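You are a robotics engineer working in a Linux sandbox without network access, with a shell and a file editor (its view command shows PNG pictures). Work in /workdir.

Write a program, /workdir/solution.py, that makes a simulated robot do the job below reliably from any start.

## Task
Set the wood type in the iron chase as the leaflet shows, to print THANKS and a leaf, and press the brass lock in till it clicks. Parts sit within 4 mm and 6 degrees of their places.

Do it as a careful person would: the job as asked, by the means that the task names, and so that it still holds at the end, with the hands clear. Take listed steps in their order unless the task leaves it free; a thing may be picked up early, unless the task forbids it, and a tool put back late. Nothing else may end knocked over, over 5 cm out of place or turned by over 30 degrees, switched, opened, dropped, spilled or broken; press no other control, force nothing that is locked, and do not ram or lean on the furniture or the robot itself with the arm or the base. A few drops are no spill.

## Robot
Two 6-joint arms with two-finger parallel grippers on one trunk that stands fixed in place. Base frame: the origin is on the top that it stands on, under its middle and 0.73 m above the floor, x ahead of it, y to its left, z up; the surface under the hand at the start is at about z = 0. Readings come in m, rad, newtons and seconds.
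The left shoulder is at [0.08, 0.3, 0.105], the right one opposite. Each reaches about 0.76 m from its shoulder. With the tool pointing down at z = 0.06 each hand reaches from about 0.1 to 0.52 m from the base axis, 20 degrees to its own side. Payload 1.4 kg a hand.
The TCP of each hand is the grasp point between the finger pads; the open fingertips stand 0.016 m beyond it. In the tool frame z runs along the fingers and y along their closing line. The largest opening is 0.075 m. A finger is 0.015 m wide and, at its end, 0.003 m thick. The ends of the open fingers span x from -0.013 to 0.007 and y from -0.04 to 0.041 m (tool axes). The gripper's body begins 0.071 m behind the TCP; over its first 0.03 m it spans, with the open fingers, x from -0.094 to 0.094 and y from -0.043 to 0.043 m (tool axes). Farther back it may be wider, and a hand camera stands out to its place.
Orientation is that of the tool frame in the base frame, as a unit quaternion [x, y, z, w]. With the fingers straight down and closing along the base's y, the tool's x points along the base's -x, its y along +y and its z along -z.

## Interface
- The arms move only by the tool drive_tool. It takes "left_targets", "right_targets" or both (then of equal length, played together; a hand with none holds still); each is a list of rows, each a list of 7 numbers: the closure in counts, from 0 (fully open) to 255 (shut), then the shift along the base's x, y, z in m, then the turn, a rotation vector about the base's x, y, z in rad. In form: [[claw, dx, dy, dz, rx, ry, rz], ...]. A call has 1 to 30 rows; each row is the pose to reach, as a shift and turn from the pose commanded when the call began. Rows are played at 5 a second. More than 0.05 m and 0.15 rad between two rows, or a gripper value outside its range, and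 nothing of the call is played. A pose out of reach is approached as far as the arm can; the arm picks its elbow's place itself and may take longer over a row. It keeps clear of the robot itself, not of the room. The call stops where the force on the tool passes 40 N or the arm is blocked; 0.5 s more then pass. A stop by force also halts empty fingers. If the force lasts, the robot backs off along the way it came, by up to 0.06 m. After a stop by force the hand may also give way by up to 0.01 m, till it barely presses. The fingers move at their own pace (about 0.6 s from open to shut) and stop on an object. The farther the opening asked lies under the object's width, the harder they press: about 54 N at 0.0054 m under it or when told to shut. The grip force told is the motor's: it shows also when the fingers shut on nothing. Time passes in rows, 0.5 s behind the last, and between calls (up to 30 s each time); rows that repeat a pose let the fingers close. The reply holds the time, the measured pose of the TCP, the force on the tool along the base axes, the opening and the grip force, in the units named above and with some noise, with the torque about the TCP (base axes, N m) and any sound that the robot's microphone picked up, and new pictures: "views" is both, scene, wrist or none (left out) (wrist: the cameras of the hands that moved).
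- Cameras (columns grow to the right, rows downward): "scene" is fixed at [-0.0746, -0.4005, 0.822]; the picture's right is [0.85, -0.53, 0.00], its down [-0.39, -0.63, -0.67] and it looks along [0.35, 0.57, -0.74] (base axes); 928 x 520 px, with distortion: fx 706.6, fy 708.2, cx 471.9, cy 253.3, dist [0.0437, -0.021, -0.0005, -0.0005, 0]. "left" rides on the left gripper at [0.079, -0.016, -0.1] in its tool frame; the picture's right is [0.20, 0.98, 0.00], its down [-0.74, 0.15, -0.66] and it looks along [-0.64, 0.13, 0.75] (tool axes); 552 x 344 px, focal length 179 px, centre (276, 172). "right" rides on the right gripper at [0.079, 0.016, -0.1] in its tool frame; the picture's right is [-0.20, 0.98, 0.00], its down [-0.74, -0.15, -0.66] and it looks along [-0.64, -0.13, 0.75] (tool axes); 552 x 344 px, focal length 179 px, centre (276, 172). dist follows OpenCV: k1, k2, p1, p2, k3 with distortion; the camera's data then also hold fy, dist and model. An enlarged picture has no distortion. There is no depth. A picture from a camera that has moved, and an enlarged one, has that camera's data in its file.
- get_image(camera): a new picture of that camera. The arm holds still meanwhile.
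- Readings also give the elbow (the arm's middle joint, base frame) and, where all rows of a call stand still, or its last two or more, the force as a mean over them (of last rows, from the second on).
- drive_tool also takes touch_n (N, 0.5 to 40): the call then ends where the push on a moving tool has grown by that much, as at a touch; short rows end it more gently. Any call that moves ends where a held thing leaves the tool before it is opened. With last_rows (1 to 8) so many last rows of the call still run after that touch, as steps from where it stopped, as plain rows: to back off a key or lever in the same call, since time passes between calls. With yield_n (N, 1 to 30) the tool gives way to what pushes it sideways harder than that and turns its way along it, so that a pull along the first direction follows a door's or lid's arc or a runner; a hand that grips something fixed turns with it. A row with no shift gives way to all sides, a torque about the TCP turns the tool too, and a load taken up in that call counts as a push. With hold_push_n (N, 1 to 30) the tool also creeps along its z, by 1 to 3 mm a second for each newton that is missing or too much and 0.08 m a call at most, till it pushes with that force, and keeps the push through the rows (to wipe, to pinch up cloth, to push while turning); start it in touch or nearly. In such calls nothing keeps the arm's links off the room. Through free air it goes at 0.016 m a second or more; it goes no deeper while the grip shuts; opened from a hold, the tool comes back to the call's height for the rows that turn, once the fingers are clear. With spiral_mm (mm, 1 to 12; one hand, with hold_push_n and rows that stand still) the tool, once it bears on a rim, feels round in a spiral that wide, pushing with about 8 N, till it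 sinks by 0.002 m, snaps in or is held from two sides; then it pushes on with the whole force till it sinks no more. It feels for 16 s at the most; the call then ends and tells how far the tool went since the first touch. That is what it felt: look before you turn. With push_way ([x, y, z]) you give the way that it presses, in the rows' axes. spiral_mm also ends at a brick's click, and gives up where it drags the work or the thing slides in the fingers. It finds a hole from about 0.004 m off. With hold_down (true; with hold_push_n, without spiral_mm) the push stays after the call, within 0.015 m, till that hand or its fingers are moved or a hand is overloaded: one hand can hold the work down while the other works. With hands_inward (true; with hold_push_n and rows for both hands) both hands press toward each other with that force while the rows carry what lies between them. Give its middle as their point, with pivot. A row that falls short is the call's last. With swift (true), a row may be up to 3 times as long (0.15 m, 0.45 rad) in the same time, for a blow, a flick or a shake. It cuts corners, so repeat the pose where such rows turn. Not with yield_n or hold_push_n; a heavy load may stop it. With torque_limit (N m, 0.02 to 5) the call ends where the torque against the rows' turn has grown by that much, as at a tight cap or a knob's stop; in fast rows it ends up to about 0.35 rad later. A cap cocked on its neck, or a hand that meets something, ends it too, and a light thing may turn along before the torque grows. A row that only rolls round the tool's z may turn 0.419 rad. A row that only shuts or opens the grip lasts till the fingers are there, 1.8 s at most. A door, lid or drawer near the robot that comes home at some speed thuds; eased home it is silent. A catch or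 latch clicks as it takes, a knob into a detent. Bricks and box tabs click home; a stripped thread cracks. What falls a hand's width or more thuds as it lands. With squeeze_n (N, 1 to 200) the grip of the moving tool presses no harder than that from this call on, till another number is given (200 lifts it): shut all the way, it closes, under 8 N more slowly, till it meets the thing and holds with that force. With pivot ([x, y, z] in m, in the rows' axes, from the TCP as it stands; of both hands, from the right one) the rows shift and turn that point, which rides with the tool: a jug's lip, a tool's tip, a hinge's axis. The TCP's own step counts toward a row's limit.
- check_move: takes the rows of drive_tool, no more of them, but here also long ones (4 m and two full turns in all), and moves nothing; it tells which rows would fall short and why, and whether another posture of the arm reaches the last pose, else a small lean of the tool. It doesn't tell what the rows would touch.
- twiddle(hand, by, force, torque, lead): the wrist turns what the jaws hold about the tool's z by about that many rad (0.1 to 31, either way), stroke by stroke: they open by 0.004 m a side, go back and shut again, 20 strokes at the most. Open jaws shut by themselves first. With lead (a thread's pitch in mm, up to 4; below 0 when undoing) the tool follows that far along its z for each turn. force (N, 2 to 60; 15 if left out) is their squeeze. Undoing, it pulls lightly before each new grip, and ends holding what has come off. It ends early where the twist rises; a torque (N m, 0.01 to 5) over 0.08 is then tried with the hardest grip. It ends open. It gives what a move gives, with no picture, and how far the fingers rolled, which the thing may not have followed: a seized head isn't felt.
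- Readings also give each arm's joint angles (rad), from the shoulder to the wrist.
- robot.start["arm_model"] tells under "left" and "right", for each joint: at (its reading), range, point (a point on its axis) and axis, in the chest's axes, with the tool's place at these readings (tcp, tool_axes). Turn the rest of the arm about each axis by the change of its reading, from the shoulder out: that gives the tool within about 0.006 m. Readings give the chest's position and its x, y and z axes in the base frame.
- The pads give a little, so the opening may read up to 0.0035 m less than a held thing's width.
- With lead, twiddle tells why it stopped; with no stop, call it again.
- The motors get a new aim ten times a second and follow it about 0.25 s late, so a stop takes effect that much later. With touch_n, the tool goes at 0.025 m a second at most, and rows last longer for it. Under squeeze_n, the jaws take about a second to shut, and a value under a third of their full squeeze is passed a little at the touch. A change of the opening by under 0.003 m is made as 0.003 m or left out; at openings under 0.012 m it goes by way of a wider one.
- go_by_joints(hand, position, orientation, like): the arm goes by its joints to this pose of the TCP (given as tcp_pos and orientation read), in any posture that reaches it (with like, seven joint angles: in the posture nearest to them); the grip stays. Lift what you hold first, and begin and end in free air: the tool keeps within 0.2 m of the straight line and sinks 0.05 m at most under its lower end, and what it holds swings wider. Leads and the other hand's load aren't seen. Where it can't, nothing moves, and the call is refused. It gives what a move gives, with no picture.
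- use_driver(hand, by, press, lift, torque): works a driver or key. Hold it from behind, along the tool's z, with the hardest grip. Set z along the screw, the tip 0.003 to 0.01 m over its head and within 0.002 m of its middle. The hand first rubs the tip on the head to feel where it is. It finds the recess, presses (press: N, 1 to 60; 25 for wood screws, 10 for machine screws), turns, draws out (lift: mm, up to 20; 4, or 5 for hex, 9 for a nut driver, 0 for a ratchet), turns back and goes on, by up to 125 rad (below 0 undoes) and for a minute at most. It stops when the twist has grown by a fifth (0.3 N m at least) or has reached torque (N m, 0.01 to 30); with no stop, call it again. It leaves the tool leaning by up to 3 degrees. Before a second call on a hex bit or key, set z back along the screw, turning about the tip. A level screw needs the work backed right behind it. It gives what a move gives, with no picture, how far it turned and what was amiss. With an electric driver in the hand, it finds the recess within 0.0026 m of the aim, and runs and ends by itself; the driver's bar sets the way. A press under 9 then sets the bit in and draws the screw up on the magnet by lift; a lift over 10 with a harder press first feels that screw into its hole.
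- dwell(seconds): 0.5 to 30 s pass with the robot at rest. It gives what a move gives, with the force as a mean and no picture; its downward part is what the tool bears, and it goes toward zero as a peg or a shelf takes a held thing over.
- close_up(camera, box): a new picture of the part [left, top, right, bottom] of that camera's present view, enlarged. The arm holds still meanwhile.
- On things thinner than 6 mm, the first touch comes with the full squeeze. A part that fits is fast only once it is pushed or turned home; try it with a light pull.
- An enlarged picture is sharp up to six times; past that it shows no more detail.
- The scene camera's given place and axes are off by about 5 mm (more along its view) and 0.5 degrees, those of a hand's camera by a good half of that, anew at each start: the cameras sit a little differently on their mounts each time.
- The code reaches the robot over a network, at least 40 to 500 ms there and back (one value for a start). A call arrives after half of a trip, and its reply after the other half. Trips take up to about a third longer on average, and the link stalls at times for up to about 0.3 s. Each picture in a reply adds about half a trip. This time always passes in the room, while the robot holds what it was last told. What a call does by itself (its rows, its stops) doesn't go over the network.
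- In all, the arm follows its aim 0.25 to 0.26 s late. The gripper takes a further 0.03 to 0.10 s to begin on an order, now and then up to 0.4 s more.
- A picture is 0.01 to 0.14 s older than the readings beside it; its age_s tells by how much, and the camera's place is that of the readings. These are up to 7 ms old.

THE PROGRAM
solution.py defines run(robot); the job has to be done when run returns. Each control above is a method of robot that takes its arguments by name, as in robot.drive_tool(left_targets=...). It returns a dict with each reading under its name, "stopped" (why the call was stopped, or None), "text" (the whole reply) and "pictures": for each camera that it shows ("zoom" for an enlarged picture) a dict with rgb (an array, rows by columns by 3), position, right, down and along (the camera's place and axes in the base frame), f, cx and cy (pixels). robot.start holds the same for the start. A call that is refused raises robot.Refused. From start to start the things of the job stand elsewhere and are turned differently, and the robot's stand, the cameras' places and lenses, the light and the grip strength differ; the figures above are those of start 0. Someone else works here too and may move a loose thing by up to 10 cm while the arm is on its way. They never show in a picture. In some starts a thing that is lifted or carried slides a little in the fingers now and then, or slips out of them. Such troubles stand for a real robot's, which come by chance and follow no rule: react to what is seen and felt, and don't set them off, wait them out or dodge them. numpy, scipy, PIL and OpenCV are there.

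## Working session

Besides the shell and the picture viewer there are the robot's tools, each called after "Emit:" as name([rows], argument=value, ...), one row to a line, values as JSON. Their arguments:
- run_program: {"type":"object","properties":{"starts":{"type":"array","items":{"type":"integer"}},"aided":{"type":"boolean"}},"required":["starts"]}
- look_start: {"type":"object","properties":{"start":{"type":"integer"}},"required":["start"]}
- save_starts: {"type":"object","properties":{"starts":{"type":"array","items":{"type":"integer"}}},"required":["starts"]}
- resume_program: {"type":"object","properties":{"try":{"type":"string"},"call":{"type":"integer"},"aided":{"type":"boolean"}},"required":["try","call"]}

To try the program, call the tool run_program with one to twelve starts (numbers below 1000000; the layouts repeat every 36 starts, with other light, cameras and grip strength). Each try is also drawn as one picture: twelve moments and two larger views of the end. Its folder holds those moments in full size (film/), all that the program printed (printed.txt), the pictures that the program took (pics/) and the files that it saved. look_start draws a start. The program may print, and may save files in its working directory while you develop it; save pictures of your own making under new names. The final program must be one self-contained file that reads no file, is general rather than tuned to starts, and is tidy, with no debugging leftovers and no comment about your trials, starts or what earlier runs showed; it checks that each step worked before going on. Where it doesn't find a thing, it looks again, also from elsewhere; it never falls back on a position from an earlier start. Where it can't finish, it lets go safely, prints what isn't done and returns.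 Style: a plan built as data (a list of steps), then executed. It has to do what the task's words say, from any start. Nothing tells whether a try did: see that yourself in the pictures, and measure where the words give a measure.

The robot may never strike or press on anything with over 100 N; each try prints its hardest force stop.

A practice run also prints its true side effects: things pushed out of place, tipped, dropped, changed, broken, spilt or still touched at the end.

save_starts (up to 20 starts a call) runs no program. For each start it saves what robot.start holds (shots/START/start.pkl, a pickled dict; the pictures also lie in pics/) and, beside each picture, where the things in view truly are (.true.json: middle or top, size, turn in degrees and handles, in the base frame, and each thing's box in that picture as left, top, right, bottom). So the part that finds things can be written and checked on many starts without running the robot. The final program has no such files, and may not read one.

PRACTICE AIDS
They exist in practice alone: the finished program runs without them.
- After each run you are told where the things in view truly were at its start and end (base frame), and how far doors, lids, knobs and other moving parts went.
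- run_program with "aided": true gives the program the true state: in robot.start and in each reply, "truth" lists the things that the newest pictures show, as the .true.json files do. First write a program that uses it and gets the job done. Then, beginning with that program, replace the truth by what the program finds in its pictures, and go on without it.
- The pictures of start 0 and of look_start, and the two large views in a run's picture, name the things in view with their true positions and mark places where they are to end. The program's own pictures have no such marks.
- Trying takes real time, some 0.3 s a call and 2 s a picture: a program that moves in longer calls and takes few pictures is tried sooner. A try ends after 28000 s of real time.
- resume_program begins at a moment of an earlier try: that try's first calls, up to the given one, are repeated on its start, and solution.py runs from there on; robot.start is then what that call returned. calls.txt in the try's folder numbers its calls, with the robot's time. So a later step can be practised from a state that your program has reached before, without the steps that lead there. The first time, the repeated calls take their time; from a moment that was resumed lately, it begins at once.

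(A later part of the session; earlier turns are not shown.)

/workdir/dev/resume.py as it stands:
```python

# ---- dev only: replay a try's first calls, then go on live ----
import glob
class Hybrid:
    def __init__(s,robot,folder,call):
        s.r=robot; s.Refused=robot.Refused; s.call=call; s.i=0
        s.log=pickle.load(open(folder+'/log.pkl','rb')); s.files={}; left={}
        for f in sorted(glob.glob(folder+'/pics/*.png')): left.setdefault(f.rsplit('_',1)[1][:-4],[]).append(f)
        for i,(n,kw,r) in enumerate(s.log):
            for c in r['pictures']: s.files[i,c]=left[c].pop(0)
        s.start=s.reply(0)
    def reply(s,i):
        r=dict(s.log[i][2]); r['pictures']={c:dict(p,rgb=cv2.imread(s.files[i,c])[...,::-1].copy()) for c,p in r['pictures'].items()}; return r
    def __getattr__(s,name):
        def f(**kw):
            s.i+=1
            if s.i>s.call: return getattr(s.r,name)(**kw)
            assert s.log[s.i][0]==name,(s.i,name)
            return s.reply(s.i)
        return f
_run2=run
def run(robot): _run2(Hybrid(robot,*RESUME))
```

View /workdir/m.png

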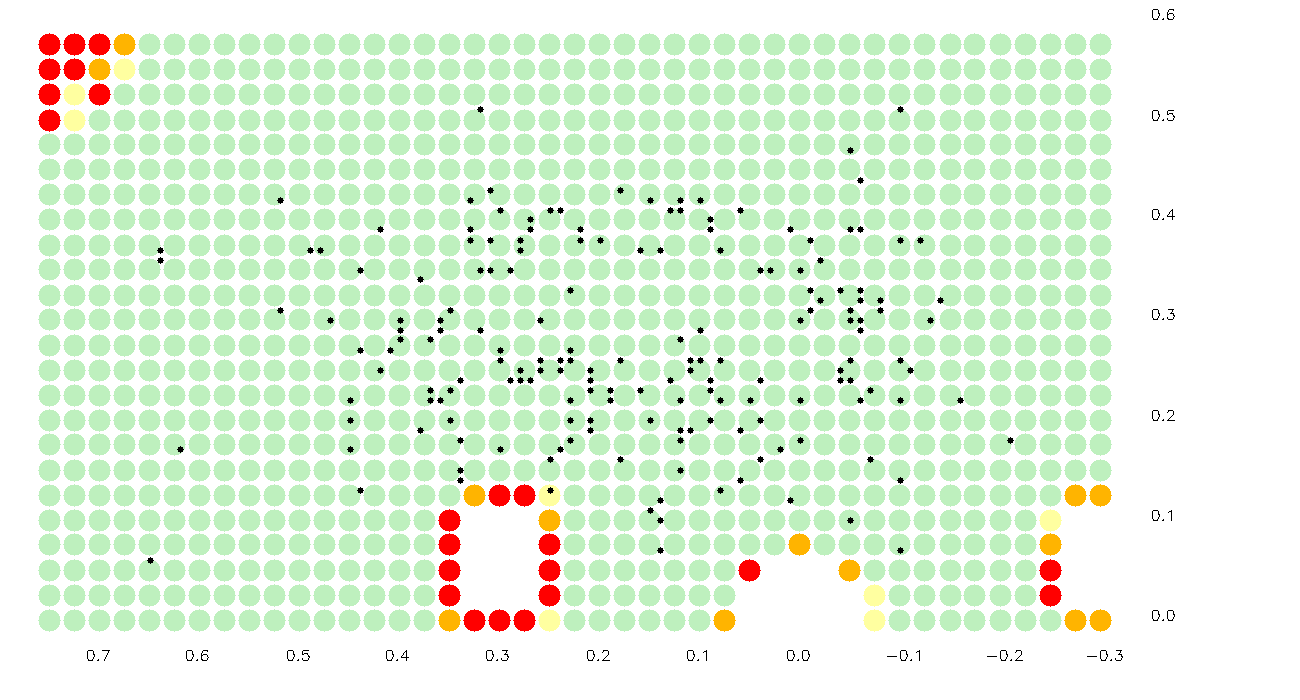

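```bash
cd /workdir && ls && cat mk.sh && wc -l src/*.py && cat src/p1*.py
```

```text
bak
dev
lay.py
m.png
m1.png
m2.png
m3.png
mk.sh
mont.py
pics
runs
shots
solution.py
src
start0
#!/bin/bash
# ./mk.sh [extra.py..] | ./mk.sh final | ./mk.sh resume RUNFOLDER CALL [extra.py..]
cd /workdir
if [ "$1" = final ]; then cat src/p*.py > solution.py
elif [ "$1" = resume ]; then f=$2; c=$3; shift 3; (cat src/p*.py "$@" dev/wrap.py dev/resume.py; echo "RESUME=('/workdir/runs/$f',$c)") > solution.py
else cat src/p*.py "$@" dev/wrap.py > solution.py; fi
python3 -c "exec(open('solution.py').read())"
   349 src/p1.py
   458 src/p2.py
   362 src/p3.py
   335 src/p4.py
   305 src/p5.py
   414 src/p6.py
  2223 total
"""Set wood type in the iron chase as the leaflet shows, and press the brass lock home.

The arms' readings are off by several degrees, so every grasp and every insertion is steered by
the hand cameras: models of the parts are fitted to the pictures, and each fit also teaches the
hand where it truly is.  Lengths are in metres, poses are 4 x 4 matrices in the base frame.
"""
import itertools
from dataclasses import dataclass

import cv2
import numpy as np
from scipy.ndimage import maximum_filter
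from scipy.spatial.transform import Rotation

MM = 1e-3
DEG = np.pi / 180

# The job: each step is (action, part).  The row is built from the chase's far end to its pin.
PLAN = [
    ("survey", None),
    ("set", "leaf"), ("set", "S"), ("set", "K"),
    ("set", "N"), ("set", "A"),
    ("set", "H"), ("set", "T"),
    ("proofread", None),
    ("set", "lock"),
    ("press", "lock"),
    ("inspect", None),
]
ROW = [name for action, name in PLAN if action == "set" and name != "lock"]


# ---------------------------------------------------------------------------------------------
# Poses
# ---------------------------------------------------------------------------------------------

def frame(rotation=np.eye(3), position=(0, 0, 0)):
    pose = np.eye(4)
    pose[:3, :3], pose[:3, 3] = rotation, position
    return pose


def rotation(vector):
    return cv2.Rodrigues(np.asarray(vector, float))[0]


def turn(x=0.0, y=0.0, z=0.0):
    return frame(rotation((x, y, z)))


def shift(x=0.0, y=0.0, z=0.0):
    return frame(position=(x, y, z))


def inverse(pose):
    return frame(pose[:3, :3].T, -pose[:3, :3].T @ pose[:3, 3])


def carry(pose, points):
    return np.asarray(points) @ pose[:3, :3].T + pose[:3, 3]


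def moved(pose, twist):
    """The pose turned about its own origin by twist[:3] and shifted by twist[3:] (base axes)."""
    return frame(rotation(twist[:3]) @ pose[:3, :3], pose[:3, 3] + twist[3:])


def twist_between(start, goal):
    spin = goal[:3, :3] @ start[:3, :3].T
    axis = (spin - spin.T)[[2, 0, 1], [1, 2, 0]] / 2
    sine, cosine = np.sqrt(axis @ axis), (np.trace(spin) - 1) / 2
    if cosine < -0.99:
        axis = Rotation.from_matrix(spin).as_rotvec()
    elif sine > 1e-9:
        axis *= np.arctan2(sine, cosine) / sine
    return np.concatenate([axis, goal[:3, 3] - start[:3, 3]])


def straight(start, goal, step):
    """Poses from just after `start` to `goal`, at most `step` apart."""
    twist = twist_between(start, goal)
    count = int(max(np.linalg.norm(twist[3:]) / step, np.linalg.norm(twist[:3]) / 0.1)) + 1
    return [moved(start, twist * (i + 1) / count) for i in range(count)]


def angle_between(a, b):
    return np.linalg.norm(twist_between(a, b)[:3])


def cross(a, b):
    return np.array([a[1] * b[2] - a[2] * b[1], a[2] * b[0] - a[0] * b[2],
                     a[0] * b[1] - a[1] * b[0]])


def lever(offset):
    """Turns a twist about one point into the same twist about the point `offset` from it."""
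    matrix = np.eye(6)
    matrix[3:, :3] = np.cross(np.eye(3), offset).T
    return matrix


def spread(angles, lengths):
    """The covariance of a twist with these standard deviations."""
    return np.diag(np.r_[np.broadcast_to(angles, 3), np.broadcast_to(lengths, 3)] ** 2)


def in_base_axes(covariance, pose):
    axes = np.kron(np.eye(2), pose[:3, :3])
    return axes @ covariance @ axes.T


def wrap(angle):
    return (angle + np.pi) % (2 * np.pi) - np.pi


def yaw_of(pose):
    return np.arctan2(pose[1, 0], pose[0, 0])


def tilt_of(pose):
    return np.arccos(np.clip(pose[2, 2], -1, 1))


def levelled(pose, height=0.0):
    return shift(*pose[:2, 3], height) @ turn(z=yaw_of(pose))


def raised(pose, height):
    return shift(z=height) @ pose


def apart(a, b):
    """The level distance between two poses."""
    return np.linalg.norm(a[:2, 3] - b[:2, 3])


def where(pose):
    return "({:.3f}, {:.3f}, {:.3f})".format(*pose[:3, 3])


def grid(*axes):
    return np.stack(np.meshgrid(*axes, indexing="ij"), -1).reshape(-1, len(axes))


def millimetres(text):
    return np.array([[float(n) for n in point.split(",")] for point in text.split()]) * MM


# ---------------------------------------------------------------------------------------------
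# Models of the things
# ---------------------------------------------------------------------------------------------

GREY, IRON, IRON_TOP, INK, WOOD = range(5)
LIGHTNESS = np.array([1.0, 0.0, 0.2, 0.15, 0.75])
WOOD_TINTS, BRASS_TINTS = (0.85, 1.54), (1.54, 2.4)     # (green - blue) / (red - green)

DEPTH = 32 * MM             # every part, across the chase
TYPE_HIGH = 23.3 * MM
FLOOR = 12 * MM             # the pocket's floor and rim above the table
RIM = 23 * MM
POCKET = np.array([95.6, 16.85]) * MM
FRAME = np.array([110.3, 32.1]) * MM
BED = np.array([113, 36]) * MM
PIN = np.array([84.15, 0, 24]) * MM

LEAFLET_HALF_WIDTH, LEAFLET_SLANT, LEAFLET_LEAN = 0.21, 0.305, 30 * DEG
# The wood-coloured drawings on the leaflet: left, right, bottom, top on its face.
LEAFLET_PRINT = millimetres("""-65,-182,55,75 166,143,50,86 84,-28,68,88 126,112,116,138
    82,25,184,214 -126,-171,183,217 -23,-72,183,217 -138,-152,248,270 -178,-192,248,270
    -77,-90,248,270 -36,-52,248,270""")


class Shape:
    """A rigid thing made of boxes, perhaps with a raised glyph (clockwise outlines) on top."""

    def __init__(self, boxes, glyph=(), spacing=1 * MM):
        self.boxes = [(np.array(low), np.array(high), stuff) for low, high, stuff in boxes]
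        self.low = np.min([box[0] for box in self.boxes], axis=0)
        self.high = np.max([box[1] for box in self.boxes], axis=0)
        self.corners = grid(*zip(self.low, self.high))
        self.glyph = glyph
        lines = []
        for low, high, _ in self.boxes:
            corners = grid(*zip(low, high))
            lines += [(corners[i], corners[i + bit])
                      for i in range(8) for bit in (1, 2, 4) if not i & bit]
        self.points, self.tangents, self.lines = self.sample(lines, spacing)
        if glyph:
            lines = [(np.r_[a, 0], np.r_[b, 0])
                     for ring in glyph for a, b in zip(ring, np.roll(ring, -1, axis=0))]
            self.glyph_points, self.glyph_tangents, self.glyph_lines = self.sample(lines, 0.8 * spacing)
            self.stencil = np.zeros((400, 400), np.uint8)
            cv2.fillPoly(self.stencil, [np.int32(ring / (0.1 * MM) + 200) for ring in glyph], 1)

    @staticmethod
    def sample(lines, spacing):
        points, tangents, numbers = [], [], []
        for number, (a, b) in enumerate(lines):
            length = np.linalg.norm(b - a)
            count = max(1, int(length / spacing))
            points += [a + (b - a) * (i + 0.5) / count for i in range(count)]
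            tangents += [(b - a) / length] * count
            numbers += [number] * count
        return np.array(points), np.array(tangents), np.array(numbers)

    def outline(self, eye):
        """Points, directions and numbers of the edges that may show from `eye` (shape's frame)."""
        if not self.glyph or eye[2] < 2 * TYPE_HIGH:
            return self.points, self.tangents, self.lines
        points, tangents = self.glyph_points.copy(), self.glyph_tangents
        facing = np.cross(tangents, eye - points)[:, 2] > 0
        points[:, 2] = np.where(facing, self.high[2], TYPE_HIGH)
        return (np.vstack([self.points, points]), np.vstack([self.tangents, tangents]),
                np.r_[self.lines, self.glyph_lines + len(self.lines)])

    def cast(self, eye, rays):
        """How far along each ray the shape is met, and what it is made of there."""
        depth, stuff = np.full(len(rays), np.inf), np.full(len(rays), GREY)
        rays = np.where(np.abs(rays) < 1e-9, 1e-9, rays)
        for low, high, material in self.boxes:
            a, b = (low - eye) / rays, (high - eye) / rays
            entries = np.minimum(a, b)
            enter, leave = entries.max(1), np.maximum(a, b).min(1)
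            hit = (enter < leave) & (enter > 0) & (enter < depth)
            depth[hit], stuff[hit] = enter[hit], material
            if material == IRON:
                stuff[hit & (entries.argmax(1) == 2)] = IRON_TOP
        for height in np.linspace(self.high[2] + 1e-6, TYPE_HIGH, 5) if self.glyph else ():
            along = (height - eye[2]) / rays[:, 2]
            cell = np.clip((eye[:2] + rays[:, :2] * along[:, None]) / (0.1 * MM) + 200, 0, 399)
            inked = self.stencil[cell[:, 1].astype(int), cell[:, 0].astype(int)] > 0
            hit = inked & (along > 0) & (along < depth)
            depth[hit], stuff[hit] = along[hit], INK
        return depth, stuff


class Part(Shape):
    """A block.  Its origin is the middle of its foot; x runs along the row, y up the glyph."""

    def __init__(self, name, width, height, symmetric, *outlines):
        self.name, self.width, self.height = name, width * MM, height * MM
        self.symmetric = symmetric
        self.tints = WOOD_TINTS if outlines else BRASS_TINTS
        self.size = np.array([self.width, DEPTH, TYPE_HIGH if outlines else self.height])
        self.middle = self.size * [0, 0, 0.5]
        # For each face, the frame in which the part stands on it.  Its proper foot comes first.
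        faces = [turn(*DEG * np.array(angles)) for angles in
                 ((0, 0), (90, 0), (-90, 0), (0, 90), (0, -90), (180, 0))]
        self.feet = [shift(*self.middle) @ face @ shift(z=-np.abs(face[:3, 2]) @ self.size / 2)
                     for face in faces]
        half = self.size[:2] / 2
        super().__init__([((*-half, 0), (*half, self.height), WOOD)],
                         [millimetres(text) for text in outlines])

    def foot(self, pose):
        """The frame of the face that is lowest at this pose."""
        return max(self.feet, key=lambda foot: (pose @ foot)[2, 2])

    def footings(self, pose):
        """Frames to grip the part by: its lowest face and, if it leans, a level one."""
        foot = self.foot(pose)
        if tilt_of(pose @ foot) < 8 * DEG:
            return [foot]
        x, y, z = carry(pose, self.middle)
        base = z + 7 * MM - np.abs(pose[2, :3]) @ self.size
        return [foot, inverse(pose) @ shift(x, y, base) @ turn(z=yaw_of(pose @ foot))]

    def lies_flat(self, pose):
        """Whether a part seen at this pose lies on the bare table."""
        stand = pose @ self.foot(pose)
        return tilt_of(stand) < 8 * DEG and stand[2, 3] < 8 * MM

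    def laid_flat(self, pose):
        foot = self.foot(pose)
        return levelled(pose @ foot) @ inverse(foot)

    def lowest(self, pose):
        return carry(pose, self.corners)[:, 2].min()

    def likenesses(self, pose):
        """The poses in which the part looks as it does in this one."""
        return [pose, pose @ turn(z=np.pi)] if self.symmetric else [pose]

    def nearest(self, pose, other):
        """That likeness of `pose` which is turned least from `other`."""
        return min(self.likenesses(pose), key=lambda like: angle_between(like, other))


PARTS = {part.name: part for part in [
    Part("leaf", 30, 21, False,
         """-6.7,13.8 -5.6,12.1 -4.6,11.2 -3.2,11 -1.6,7 0.8,11 2.8,11.1 3.9,11.9 6.4,12 6.8,6.9
         5.6,4.5 5.9,2.4 11.8,1.4 10.8,-1.6 11.4,-4.4 7.4,-6.1 8,-9.4 8.9,-10.6 4.8,-11.6
         1.8,-10.5 0.4,-10.4 -0.6,-13.1 -2,-10.8 -2.3,-9 -3.5,-9.1 -2.3,-13.6 -3.4,-13.8
         -4.5,-10.2 -5,-7.2 -8.6,-7.6 -10,-2.2 -12.4,1.8 -12.2,2.7 -10.6,2.8 -10.6,6.2
         -11.6,9.8 -9.6,9"""),
    Part("S", 20, 21, True,
         """0.2,12.75 2.8,12.25 5.5,10.8 7.4,8.4 8.1,6 8.05,3.7 6.8,0.9 5,-0.85 2.75,-1.95
         -1.3,-2.6 -2.9,-3.6 -3.55,-5.2 -2.8,-6.9 -1.4,-7.7 0,-8 2.2,-7.35 3.6,-5.5 7.7,-7.55
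         6.6,-9.6 4.75,-11.3 2.45,-12.35 -0.2,-12.75 -2.8,-12.25 -5.5,-10.8 -7.4,-8.4 -8.1,-6
         -8.05,-3.7 -6.8,-0.9 -5,0.85 -2.75,1.95 1.3,2.6 2.9,3.6 3.55,5.2 2.8,6.9 1.4,7.7 0,8
         -2.2,7.35 -3.6,5.5 -7.7,7.55 -6.6,9.6 -4.75,11.3 -2.45,12.35"""),
    Part("K", 22, 21, False,
         """-9,12.6 -3,12.6 4.5,3.2 4.5,12.6 9.3,12.6 9.3,-12.6 4.5,-12.6 4.5,-4.7 2.2,-1.7
         -3.7,-12.6 -9.1,-12.6 -1,2.4"""),
    Part("N", 24, 21, True,
         """-10.1,12.6 -5.4,12.6 -5.4,-4.3 5,12.6 10.1,12.6 10.1,-12.6 5.4,-12.6 5.4,4.3
         -5,-12.6 -10.1,-12.6"""),
    Part("A", 26, 21, False,
         "-3.3,12.7 3.3,12.7 11.25,-12.6 6.25,-12.6 4.55,-7.2 -4.55,-7.2 -6.25,-12.6 -11.25,-12.6",
         "0,7.4 -3.15,-2.8 3.15,-2.8"),
    Part("H", 23, 21, True,
         """-9.6,12.6 -4.95,12.6 -4.95,2.15 4.95,2.15 4.95,12.6 9.6,12.6 9.6,-12.6 4.95,-12.6
         4.95,-2.15 -4.95,-2.15 -4.95,-12.6 -9.6,-12.6"""),
    Part("T", 21, 21, False,
         "-8.65,12.6 8.65,12.6 8.65,8.25 2.35,8.25 2.35,-12.6 -2.35,-12.6 -2.35,8.25 -8.65,8.25"),
    Part("lock", 22, 22.5, True),
]}

# The chase's origin is the middle of its foot; x runs along the pocket toward the pin.
CHASE = Shape([
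    ((*-BED, 0), (*BED, FLOOR - 2 * MM), IRON),
    ((*-BED, FLOOR - 2 * MM), (*BED, FLOOR), GREY),
    ((-FRAME[0], POCKET[1], FLOOR), (FRAME[0], FRAME[1], RIM), IRON),
    ((-FRAME[0], -FRAME[1], FLOOR), (FRAME[0], -POCKET[1], RIM), IRON),
    ((-FRAME[0], -POCKET[1], FLOOR), (-POCKET[0], POCKET[1], RIM), IRON),
    ((POCKET[0], -POCKET[1], FLOOR), (FRAME[0], POCKET[1], RIM), IRON),
], spacing=1.6 * MM)

# The left hand's fingers as its camera sees them (tool frame, fingers shut), for the finger at
# -y and the one at +y.  The first TIP_POINTS points outline the tip.  The right hand mirrors it.
FINGER_OUTLINES = {
    -1: millimetres("""3.3,2.1,3 7,0.1,13.5 7.9,-1.4,13.5 7.3,-2.5,13.5 3.8,-8.6,-8
        7,-25,-54 11,-23,-66 -20,-30,-75 -45,2,-57 -3.7,3.2,-16"""),
    1: millimetres("""-3.6,0.2,14 6.8,0.1,14 7.4,1.6,14 7.1,3.1,14 5.8,8.7,-8
        15,21,-56 10,27,-72 -20,25,-80 -44,2,-45 -10.2,0.2,7.7"""),
}
TIP_POINTS = 5
PALM = millimetres("-30,-70,-62 -30,70,-62 -30,70,-200 -30,-70,-200")
TIP = 16 * MM               # the fingertips beyond the TCP
WIDEST = 75 * MM

# Balls (x, y, z, radius; tool frame) that cover the left hand and its shut +y finger.
HAND_BALLS = millimetres("""85,-17,-107,18 55,-11,-112,10 20,-5,-115,12 -44,0,-120,32 -44,0,-160,32
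    -80,0,-100,18 -15,33,-82,15 -15,-33,-82,15 -86,35,-79,12 -86,-35,-79,12 -86,35,-95,12
    -86,-35,-95,12 -86,0,-79,12""")
FINGER_BALLS = millimetres("""4,1,12,4 -2,1,12,4 3,3,3,6 -6,3,2,6 1,6,-10,9 -12,6,-12,9
    0,10,-32,13 -24,10,-38,13 2,14,-58,14 -38,16,-62,16 -68,14,-66,14""")
# The same for the robot's mast and the feet of its arms (base frame).
ROBOT_BALLS = millimetres("""0,0,10,60 0,0,70,50 -10,0,130,40 -30,0,190,35 -50,0,250,35
    60,300,30,45 70,300,100,52 60,-300,30,45 70,-300,100,52""")
```

```bash
cd /workdir && cat src/p2*.py
```

```text
# ---------------------------------------------------------------------------------------------
# Vision
# ---------------------------------------------------------------------------------------------

def camera_pose(picture):
    axes = np.stack([picture["right"], picture["down"], picture["along"]], axis=1)
    return frame(Rotation.from_matrix(axes).as_matrix(), picture["position"])


def white_balance(rgb):
    """Gains that make the room's grey surfaces neutral."""
    pixels = cv2.blur(rgb, (3, 3))[::4, ::4].reshape(-1, 3).astype(np.float32)
    pixels = pixels[(pixels.min(1) > 60) & (pixels.max(1) < 250)]
    if len(pixels) < 100:
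        return np.ones(3, np.float32)
    return np.median(pixels[:, 1:2] / pixels, axis=0)


class Lens:
    """A pinhole camera somewhere in the room."""

    def __init__(self, picture, pose):
        self.pose, self.f = pose, picture["f"]
        self.centre = np.array([picture["cx"], picture["cy"]]) - 0.5
        self.size = np.array(picture["rgb"].shape[1::-1])

    @property
    def eye(self):
        return self.pose[:3, 3]

    def project(self, points):
        local = (points - self.eye) @ self.pose[:3, :3]
        return self.centre + self.f * local[..., :2] / np.maximum(local[..., 2:], 1e-3)

    def rays(self, pixels):
        flat = (pixels - self.centre) / self.f
        return np.c_[flat, np.ones(len(flat))] @ self.pose[:3, :3].T

    def inside(self, pixels, margin=0):
        return np.all((pixels >= margin) & (pixels <= self.size - 1 - margin), axis=-1)

    def box_around(self, points):
        """The close-up box that shows these points (None: all), enlarged at most six times."""
        if points is None:
            return [0, 0, *map(int, self.size)]
        pixels = np.clip(self.project(points), 0, self.size)
        low, high = pixels.min(0), pixels.max(0)
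        half = self.size * np.clip(((high - low) / self.size).max(), 1 / 6, 1) / 2
        middle = np.clip((low + high) / 2, half, self.size - half)
        return [float(v) for v in (*(middle - half), *(middle + half))]


class View(Lens):
    """An undistorted picture, split into lightness, yellowness and a wood-or-brass mask."""

    def __init__(self, picture, pose, gains):
        super().__init__(picture, pose)
        self.smooth = cv2.GaussianBlur(picture["rgb"].astype(np.float32) * gains, (0, 0), 0.8)
        self.glare = picture["rgb"][..., 0] > 240
        red, green, blue = cv2.split(self.smooth)
        self.light = (red + green + blue) / 3
        self.yellow = 0.3 * red + 0.7 * green - blue
        self.level = float(np.percentile(self.light, 70))
        share = (green - blue) / (0.5 * (green + self.level))
        hue = (np.clip(4 * (1.9 - red / (green + 5)), 0, 1)
               * np.clip(20 * (red / (green + 1) - 1), 0, 1))
        self.wood = np.clip((share - 0.08) / 0.08, 0, 1) * np.maximum(hue, self.glare)
        self.colour = np.ptp(self.smooth, axis=2) / (0.5 * (self.light + self.level))
        self.clear = np.ones(self.light.shape, np.float32)

    def silhouette(self, points):
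        mask = np.zeros(self.light.shape, np.uint8)
        pixels = np.int32(np.clip(self.project(points), -3e4, 3e4))
        return cv2.fillConvexPoly(mask, cv2.convexHull(pixels), 1) > 0

    def tint(self, points):
        """The hue of what is wood or brass within these points' outline (0: there is none)."""
        chosen = self.silhouette(points) & (self.wood * self.clear > 0.9) & ~self.glare
        red, green, blue = self.smooth[chosen].T
        return np.median((green - blue) / (red - green + 1)) if len(red) > 12 else 0.0

    def hide_bodies(self, bodies, margin):
        for shape, pose in bodies:
            corners = shape.corners + margin * np.sign(shape.corners - shape.corners.mean(0))
            if (carry(inverse(self.pose) @ pose, corners)[:, 2] > 0.01).all():
                self.clear[self.silhouette(carry(pose, corners))] = 0

    def hide(self, points, margin=0):
        """Marks what lies behind this polygon as not seen."""
        local = carry(inverse(self.pose), points)
        ahead = []
        for a, b in zip(local, np.roll(local, -1, axis=0)):
            ahead += [a] if a[2] > 0.01 else []
            if (a[2] > 0.01) != (b[2] > 0.01):
                ahead.append(a + (b - a) * (0.01 - a[2]) / (b[2] - a[2]))
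        if len(ahead) > 2:
            pixels = np.int32(np.clip(self.project(carry(self.pose, ahead)), -3e4, 3e4))
            cv2.fillPoly(self.clear, [pixels], 0)
            if margin >= 1:
                cv2.polylines(self.clear, [pixels], True, 0, int(2 * margin))

    @staticmethod
    def at(image, pixels):
        if pixels.size == 0:
            return np.zeros(pixels.shape[:-1], np.float32)
        table = np.float32(pixels).reshape(-1, pixels.shape[-2], 2)
        values = cv2.remap(image, table, None, cv2.INTER_LINEAR, borderMode=cv2.BORDER_REPLICATE)
        return values.reshape(pixels.shape[:-1])

    def flatten(self, image, points, outside=0.0):
        """The image on a regular grid of points, smoothed to that grid's pitch."""
        pixels = self.project(points).astype(np.float32)
        seen = self.inside(pixels)[:-1, :-1]
        if seen.any():
            pitch = min(np.median(np.linalg.norm(step, axis=-1)[seen]) for step in
                        (np.diff(pixels, axis=0)[:, :-1], np.diff(pixels, axis=1)[:-1]))
            if pitch > 1.5:
                image = cv2.GaussianBlur(image, (0, 0), 0.4 * pitch)
        return cv2.remap(image, pixels[..., 0], pixels[..., 1], cv2.INTER_LINEAR,
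                         borderValue=outside)


def plane(xs, ys, z):
    """Grid points of a level plane; rows follow y and columns x."""
    x, y = np.meshgrid(xs, ys)
    return np.stack([x, y, np.full_like(x, z)], -1)


def cast(bodies, eye, rays):
    depth, stuff = np.full(len(rays), np.inf), np.full(len(rays), GREY)
    for shape, pose in bodies:
        found, material = shape.cast(carry(inverse(pose), eye), rays @ pose[:3, :3])
        nearer = found < depth
        depth[nearer], stuff[nearer] = found[nearer], material[nearer]
    return depth, stuff


class Edges:
    """The edges of a shape that a view should show, and the contrast expected across each."""

    def __init__(self, view, shape, pose, others=()):
        local, tangents, lines = shape.outline(carry(inverse(pose), view.eye))
        points = carry(pose, local)
        pixels = view.project(points)
        keep = view.inside(pixels, 4) & (view.at(view.clear, pixels) > 0.5)
        local, points, pixels, lines = local[keep], points[keep], pixels[keep], lines[keep]
        along = view.project(points + tangents[keep] @ pose[:3, :3].T * 1e-5) - pixels
        along /= np.linalg.norm(along, axis=1, keepdims=True) + 1e-12
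        normal = along[:, ::-1] * [-1, 1]
        hair = min(1, 0.17 * MM * view.f / np.linalg.norm(pose[:3, 3] - view.eye))
        rays = np.vstack([points - view.eye] + [view.rays(pixels + gap * normal)
                                                for gap in (hair, -hair, 2, -2)])
        depth, stuff = cast([(shape, pose), *others], view.eye, rays)
        _, ahead, behind, far_ahead, far_behind = stuff.reshape(5, -1)
        yellow = (ahead == WOOD) * 1.0 - (behind == WOOD)
        light = LIGHTNESS[ahead] - LIGHTNESS[behind]
        faint = (yellow == 0) & (np.abs(light) < 0.4)
        light = np.where(faint, np.sign(light), light * (np.abs(light) > 0.4))
        keep = (depth[:len(local)] > 0.998) & (ahead != behind)
        keep &= ~(faint & ((ahead == INK) | (behind == INK)))
        for near, far in ((ahead, far_ahead), (behind, far_behind)):     # no other edge close by
            keep &= (near == far) | (~faint & (np.abs(LIGHTNESS[near] - LIGHTNESS[far]) < 0.22))
        self.view, self.local, self.pixels = view, local[keep], pixels[keep]
        self.normal, self.along = normal[keep], along[keep]
        self.members = np.unique(lines[keep])[:, None] == lines[keep]
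        self.light, self.yellow, self.faint = light[keep], yellow[keep], faint[keep]

    def feature(self, pixels, chosen=slice(None)):
        """Rises across each edge, along its normal; the last axis of `pixels` but one is by edge."""
        view = self.view
        return (self.light[chosen] * view.at(view.light, pixels)
                + self.yellow[chosen] * view.at(view.yellow, pixels))

    def locate(self, reach):
        """Where each edge really is, within `reach` pixels, and whether it was found."""
        steps = np.linspace(-reach, reach, 25)
        line = self.pixels + steps[:, None, None] * self.normal
        profile = sum(self.feature(line + side * self.along) for side in (-1.5, 0, 1.5)) / 3
        slope = np.gradient(profile, steps, axis=0)
        best = (slope * np.exp(-(steps[:, None] / reach) ** 2)).argmax(0)
        peak, index = np.clip(best, 1, len(steps) - 2), np.arange(len(self.local))
        before, top, after = (slope[peak + k, index] for k in (-1, 0, 1))
        nudge = np.clip(0.5 * (before - after) / np.minimum(before - 2 * top + after, -1e-6), -1, 1)
        offset = steps[peak] + nudge * (steps[1] - steps[0])
        found = (best == peak) & (top > self.view.level * np.where(self.faint, 0.008, 0.015))
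        return self.pixels + offset[:, None] * self.normal, found


@dataclass
class Fit:
    pose: np.ndarray
    information: np.ndarray     # what the pictures alone tell about the pose's twist
    support: float              # the share of the expected edges that were found in place
    count: int                  # how many edge points that is
    middle: np.ndarray          # the middle of those edges


def fit(views, shape, start, covariance, others=(), reaches=(8, 5, 3, 2.5)):
    """Moves a shape from `start` until its edges lie on those in the views."""
    pose, prior = start, np.linalg.inv(covariance)
    for reach in reaches:
        marks = []
        for view in views:
            edges = Edges(view, shape, pose, others)
            targets, found = edges.locate(reach)
            marks.append((edges, targets, found & ~(edges.faint & (reach > 4))))
        for _ in range(4):
            information, pull, hits, total = np.zeros((6, 6)), np.zeros(6), 0, 0
            for edges, targets, found in marks:
                view, points = edges.view, carry(pose, edges.local)
                pixels = view.project(points)
                miss = ((targets - pixels) * edges.normal).sum(1)
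                slant = ((pixels - view.centre) * edges.normal).sum(1)
                depth = (points - view.eye) @ view.pose[:3, 2]
                push = np.c_[view.f * edges.normal, -slant] @ view.pose[:3, :3].T / depth[:, None]
                rows = np.c_[np.cross(points - pose[:3, 3], push), push]
                weight = found / (1 + (miss / (0.25 * reach)) ** 2) ** 2 / (0.5 * reach) ** 2
                # The points of one straight edge share a bias, which limits what they tell together.
                shares = edges.members * weight
                bias = 0.3 ** 2 + (0.12 * MM * view.f / np.linalg.norm(pose[:3, 3] - view.eye)) ** 2
                common = shares @ rows
                freed = common.T / (shares.sum(1) + 1 / bias)
                information += rows.T @ (rows * weight[:, None]) - freed @ common
                pull += rows.T @ (weight * miss) - freed @ (shares @ miss)
                hits += int((found & (np.abs(miss) < 1.2) & ~edges.faint).sum())
                total += int((~edges.faint).sum())
            pose = moved(pose, np.linalg.solve(information + prior,
                                               pull + prior @ twist_between(pose, start)))
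    local = np.vstack([np.zeros(3)] + [edges.local[found] for edges, _, found in marks])
    return Fit(pose, information, hits / max(total, 1), hits, carry(pose, local.mean(0)))


def search(view, shape, start, covariance, others=(), width=2 * MM):
    """The pose, among many drawn around `start`, whose edges show the most contrast."""
    edges = Edges(view, shape, start, others)
    chosen = np.flatnonzero(~edges.faint)
    if len(chosen) < 20:
        return start
    chosen = chosen[::len(chosen) // 130 + 1]
    points = carry(start, edges.local[chosen])
    scale = view.f / np.linalg.norm(points - view.eye, axis=1, keepdims=True)
    strength = view.level * np.where(edges.light[chosen] == 0, 0.15, 0.35)
    random, root = np.random.default_rng(0), np.linalg.cholesky(covariance)
    best = np.zeros((1, 6))
    for count, scatter, gap in ((2500, 1, 1), (900, 0.3, 0.8), (600, 0.12, 0.5), (400, 0.05, 0.3)):
        draws = random.standard_normal((count, 6)) * scatter
        draws = np.vstack([best, best[np.arange(count) % len(best)] + draws])
        twists = (draws @ root.T)[:, None]
        pixels = view.project(points + np.cross(twists[..., :3], points - start[:3, 3])
                              + twists[..., 3:])
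        step = edges.normal[chosen] * np.maximum(gap * width * scale, 1.5)
        contrast = edges.feature(pixels + step, chosen) - edges.feature(pixels - step, chosen)
        scores = np.clip(contrast / strength, -1, 1).mean(1) - 0.002 * (draws ** 2).sum(1)
        best = draws[np.argsort(-scores)[:max(3, count // 100)]]
    return moved(start, root @ best[0])


def stamp(part, pose, eye, origin, size):
    """How a part looks on the level plane through `origin`, in pixels of one millimetre:
    positive for wood, negative for its glyph and its surroundings."""
    def pixels(points):
        world = carry(pose, points)
        flat = eye + (world - eye) * ((origin[2] - eye[2]) / (world[:, 2:] - eye[2]))
        return np.int32(((flat - origin)[:, :2] / MM + size // 2) * 16)

    body, ink = np.zeros((2, size, size), np.uint8)
    cv2.fillConvexPoly(body, cv2.convexHull(pixels(part.corners)), 1, shift=4)
    if part.glyph and carry(inverse(pose), eye)[2] > TYPE_HIGH:
        for height in (part.height + 0.4 * MM, TYPE_HIGH - 0.4 * MM):
            rings = [4 * pixels(np.c_[ring, np.full(len(ring), height)]) + 24 for ring in part.glyph]
            layer = cv2.fillPoly(np.zeros((4 * size, 4 * size), np.uint8), rings, 255, shift=4)
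            ink = np.maximum(ink, cv2.resize(layer, (size, size), interpolation=cv2.INTER_AREA))
    rim = cv2.dilate(body, np.ones((7, 7), np.uint8)) - body
    return (body - 0.7 * rim - ink / 127.5).astype(np.float32)


@dataclass
class Sighting:
    part: Part
    pose: np.ndarray
    score: float
    fit: Fit = None
    all_round: bool = False     # whether its hidden faces are known too


def match(view, spot, part, poses, reach):
    """Shifts each pose by up to `reach` mm to where the part would look most like the view
    around a spot; returns sightings in the order of the poses."""
    size, origin = 56, np.array([spot[0], spot[1], spot[2] + 10 * MM])
    steps = (np.arange(size + 2 * reach) - size // 2 - reach) * MM
    points = plane(origin[0] + steps, origin[1] + steps, origin[2])
    patch = view.flatten((2 * view.wood - 1) * view.clear, points)
    stride = 1 + (len(poses) * reach > 9000)
    windows = np.lib.stride_tricks.sliding_window_view(patch, (size, size))[::stride, ::stride]
    stamps = np.array([stamp(part, pose, view.eye, origin, size).ravel() for pose in poses])
    scores = windows.reshape(-1, size ** 2) @ stamps.T / np.abs(stamps).sum(1)
    places = np.array(divmod(scores.argmax(0), len(windows))).T[:, ::-1] * stride - reach
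    return [Sighting(part, shift(*place * MM) @ pose, float(score))
            for place, pose, score in zip(places, poses, scores.max(0))]


def hole_shows(view, seen):
    """Above 0 if the hole under the lock shows dark, below 0 if it should show but does not."""
    if seen.part.glyph or carry(inverse(seen.pose), view.eye)[2] > -30 * MM:
        return 0.0
    circle = np.array([(np.cos(way), np.sin(way), 0) for way in np.arange(0, 360, 30) * DEG])
    hole, brass = (view.at(view.light, view.project(carry(seen.pose, radius * circle))).mean()
                   for radius in (1.5 * MM, 7 * MM))
    return 0.7 - hole / (brass + 1)


def best_first(sightings):
    return sorted(filter(None, sightings), key=lambda sighting: -sighting.score)


def recognise(view, spot, parts, reach):
    """For each of the parts its best match standing upright near a spot, best first."""
    sightings = []
    for part in parts:
        poses = [shift(*spot[:2]) @ turn(z=yaw)
                 for yaw in np.arange(0, 180 if part.symmetric else 360, 6) * DEG]
        sightings += best_first(match(view, (*spot[:2], 12 * MM), part, poses, reach))[:1]
    return best_first(sightings)


def recognise_fallen(view, spot, part, reach):
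    """The best few matches of a part lying any way up with its middle near a spot."""
    leans = [np.eye(4)] + [turn(lean * np.cos(way), lean * np.sin(way))
                           for lean, ways in ((18 * DEG, 6), (36 * DEG, 10))
                           for way in np.arange(ways) * 2 * np.pi / ways]
    poses = [shift(*spot) @ turn(z=yaw) @ lean @ frame(foot[:3, :3].T) @ shift(*-part.middle)
             for yaw in np.arange(0, 360, 15) * DEG for lean in leans for foot in part.feet]
    chosen = []
    for seen in best_first(match(view, spot, part, poses, reach))[:300]:
        if all(angle_between(part.nearest(seen.pose, old.pose), old.pose) > 22 * DEG
               for old in chosen):
            chosen.append(seen)
        if len(chosen) == 10:
            break
    return chosen


TABLE_X, TABLE_Y = np.arange(-0.08, 0.72, 0.002), np.arange(-0.8, 0.9, 0.002)


def wood_spots(view):
    """Places on the table where something of a block's colour and size shows."""
    wood = view.flatten(view.wood * view.clear, plane(TABLE_X, TABLE_Y, 15 * MM))
    blob = cv2.GaussianBlur(wood, (0, 0), 5) - cv2.GaussianBlur(wood, (0, 0), 16)
    rows, columns = np.nonzero((blob == maximum_filter(blob, 15)) & (blob > 0.1))
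    order = np.argsort(-blob[rows, columns])
    return [np.array([TABLE_X[columns[i]], TABLE_Y[rows[i]], 15 * MM]) for i in order]


def find_chase(view, tilt):
    """The chase anywhere in a view whose own tilt is uncertain by `tilt`, or None."""
    dark = np.clip(3 - 4.5 * view.light / view.level, -1, 1) * view.clear
    dark = view.flatten(dark, plane(TABLE_X[::2], TABLE_Y[::2], 15 * MM))
    steps, yaws = np.arange(-36, 37) * 0.004, np.arange(-180, 0, 5) * DEG
    scores = []
    for yaw in yaws:
        local = np.abs(plane(steps, steps, 0) @ rotation((0, 0, yaw)))[..., :2]
        pocket, iron, near = ((local < half).all(-1) for half in (POCKET, BED, BED + 0.03))
        ring, outside = iron & ~pocket, near & ~iron
        pattern = np.float32(ring / ring.sum() - outside / outside.sum())
        scores.append(cv2.filter2D(dark, -1, pattern, borderType=cv2.BORDER_CONSTANT))
    top = np.max(scores, axis=0)
    rows, columns = np.nonzero((top == maximum_filter(top, 15)) & (top > 0.45))
    fits = []
    for i in np.argsort(-top[rows, columns])[:6]:
        row, column = rows[i], columns[i]
        yaw = yaws[np.argmax([score[row, column] for score in scores])]
        start = shift(TABLE_X[2 * column], TABLE_Y[2 * row]) @ turn(z=yaw)
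        swing = lever(start[:3, 3] - view.eye)
        covariance = (swing @ spread((tilt, tilt, 1e-4), 1e-4) @ swing.T
                      + spread((0.2 * DEG, 0.2 * DEG, 3 * DEG), (7 * MM, 7 * MM, 4 * MM)))
        covariance[3:5, :] *= 0.5
        covariance[:, 3:5] *= 0.5
        covariance[3:5, 3:5] += np.eye(2) * (6 * MM) ** 2
        pose = search(view, CHASE, start, covariance, width=3 * MM)
        fits.append(fit([view], CHASE, pose, 4 * covariance, reaches=(5, 4, 3, 2.5)))
    fits = [found for found in fits if found.support > 0.55 and found.count > 150]
    return max(fits, key=lambda found: found.support, default=None)


def find_wall(view, chase, side):
    """How far from the chase's middle, along its x toward `side`, the table meets a wall."""
    distances = np.arange(0.13, 0.6, 0.002)
    points = carry(chase, plane(side * distances, np.arange(-0.3, 0.3, 0.004), 0))
    light = np.log(view.flatten(view.light, points, np.nan) + 1)
    light[view.flatten(view.clear, points) < 0.5] = np.nan
    dip = (light[:, :-24] + light[:, 24:]) / 2 - light[:, 12:-12]
    seen = np.isfinite(dip).sum(0) > 50
    if not seen.any():
        return 0.0, 0.0
    depth = np.nanmedian(dip[:, seen], axis=0)
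    return distances[12:-12][seen][depth.argmax()], depth.max()


def leaflet_face(foot):
    """The leaflet's face (x across, y up the board, z into it) from the pose of its foot line."""
    return foot @ turn(y=LEAFLET_LEAN) @ frame(np.array([[0, 0, 1], [1, 0, 0], [0, 1, 0]]))


def find_leaflet(view):
    """The middle of the leaflet's foot line (x pointing behind it) and how well it matched."""
    pitch = 0.004
    across, up = np.arange(-0.8, 0.9, pitch), np.arange(0, LEAFLET_SLANT, pitch)
    board = np.arange(-LEAFLET_HALF_WIDTH, LEAFLET_HALF_WIDTH, pitch)
    pattern = np.zeros((len(up), len(board)), np.float32)
    for left, right, bottom, top in LEAFLET_PRINT:
        pattern[np.ix_((up > bottom) & (up < top), (board < left) & (board > right))] = 1
    pattern = (pattern - cv2.GaussianBlur(pattern, (0, 0), 6)) / pattern.sum()
    wood, best = cv2.GaussianBlur(view.wood * view.clear, (0, 0), 1), (0.0, None)
    for distance, yaw in grid(np.arange(0.25, 0.68, 0.007), np.arange(-24, 25, 3) * DEG):
        foot = turn(z=yaw) @ shift(x=distance)
        pixels = np.float32(view.project(carry(leaflet_face(foot), plane(across, up, 0))))
        flat = cv2.remap(wood, pixels[..., 0], pixels[..., 1], cv2.INTER_LINEAR)
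        scores = cv2.matchTemplate(flat, pattern, cv2.TM_CCORR)[0]
        if scores.max() > best[0]:
            best = scores.max(), foot @ shift(y=across[scores.argmax()] + LEAFLET_HALF_WIDTH)
    return best[1], float(best[0])


def finger_outline(mirror, side, opening):
    """A finger's outline in the tool frame; `mirror` is 1 for the left hand, -1 for the right."""
    return (FINGER_OUTLINES[side] + [0, side * opening / 2, 0]) * [1, mirror, 1]


def camera_offset(view, mirror, opening):
    """How far a hand's camera sits from its given place, from a view (posed in the tool frame)
    of the fingertips, and how clearly these stand out all along their outlines."""
    tips, seen, clarity = [], [], 1.0
    shifts = grid(*[np.arange(-0.05, 0.05, 0.0007)] * 2) * view.f
    for side in (-1, 1):
        outline = finger_outline(mirror, side, opening)
        pixels = view.project(outline)
        marks, normals = [], []
        for a, b in zip(pixels[:TIP_POINTS - 1], pixels[1:TIP_POINTS]):
            count = int(np.clip(np.linalg.norm(b - a) / view.f * 400, 3, 20))
            marks += list(np.linspace(a, b, count + 2)[1:-1])
            normals += [(b - a)[::-1] * [1, -1] / np.linalg.norm(b - a)] * count
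        marks, normals = np.array(marks), np.array(normals)
        normals *= np.sign(((marks - pixels[[0, TIP_POINTS - 1]].mean(0)) * normals).sum())
        shifted = marks + shifts[:, None]
        outer, inner = (view.at(view.light, shifted + gap * normals) for gap in (1.5, -1.5))
        contrast = np.tanh(2 * (outer - inner) / (outer + inner + 1))
        best = contrast.mean(1).argmax()
        clarity = min(clarity, np.percentile(contrast[best], 12))
        tips.append(outline[2])
        seen.append(pixels[2] + shifts[best])
    rays = view.rays(np.array(seen))
    rays /= np.linalg.norm(rays, axis=1, keepdims=True)
    across = np.eye(3) - rays[:, :, None] * rays[:, None, :]
    eye = np.linalg.solve(across.sum(0), np.einsum("nij,nj->i", across, tips))
    return eye - view.eye, clarity
```

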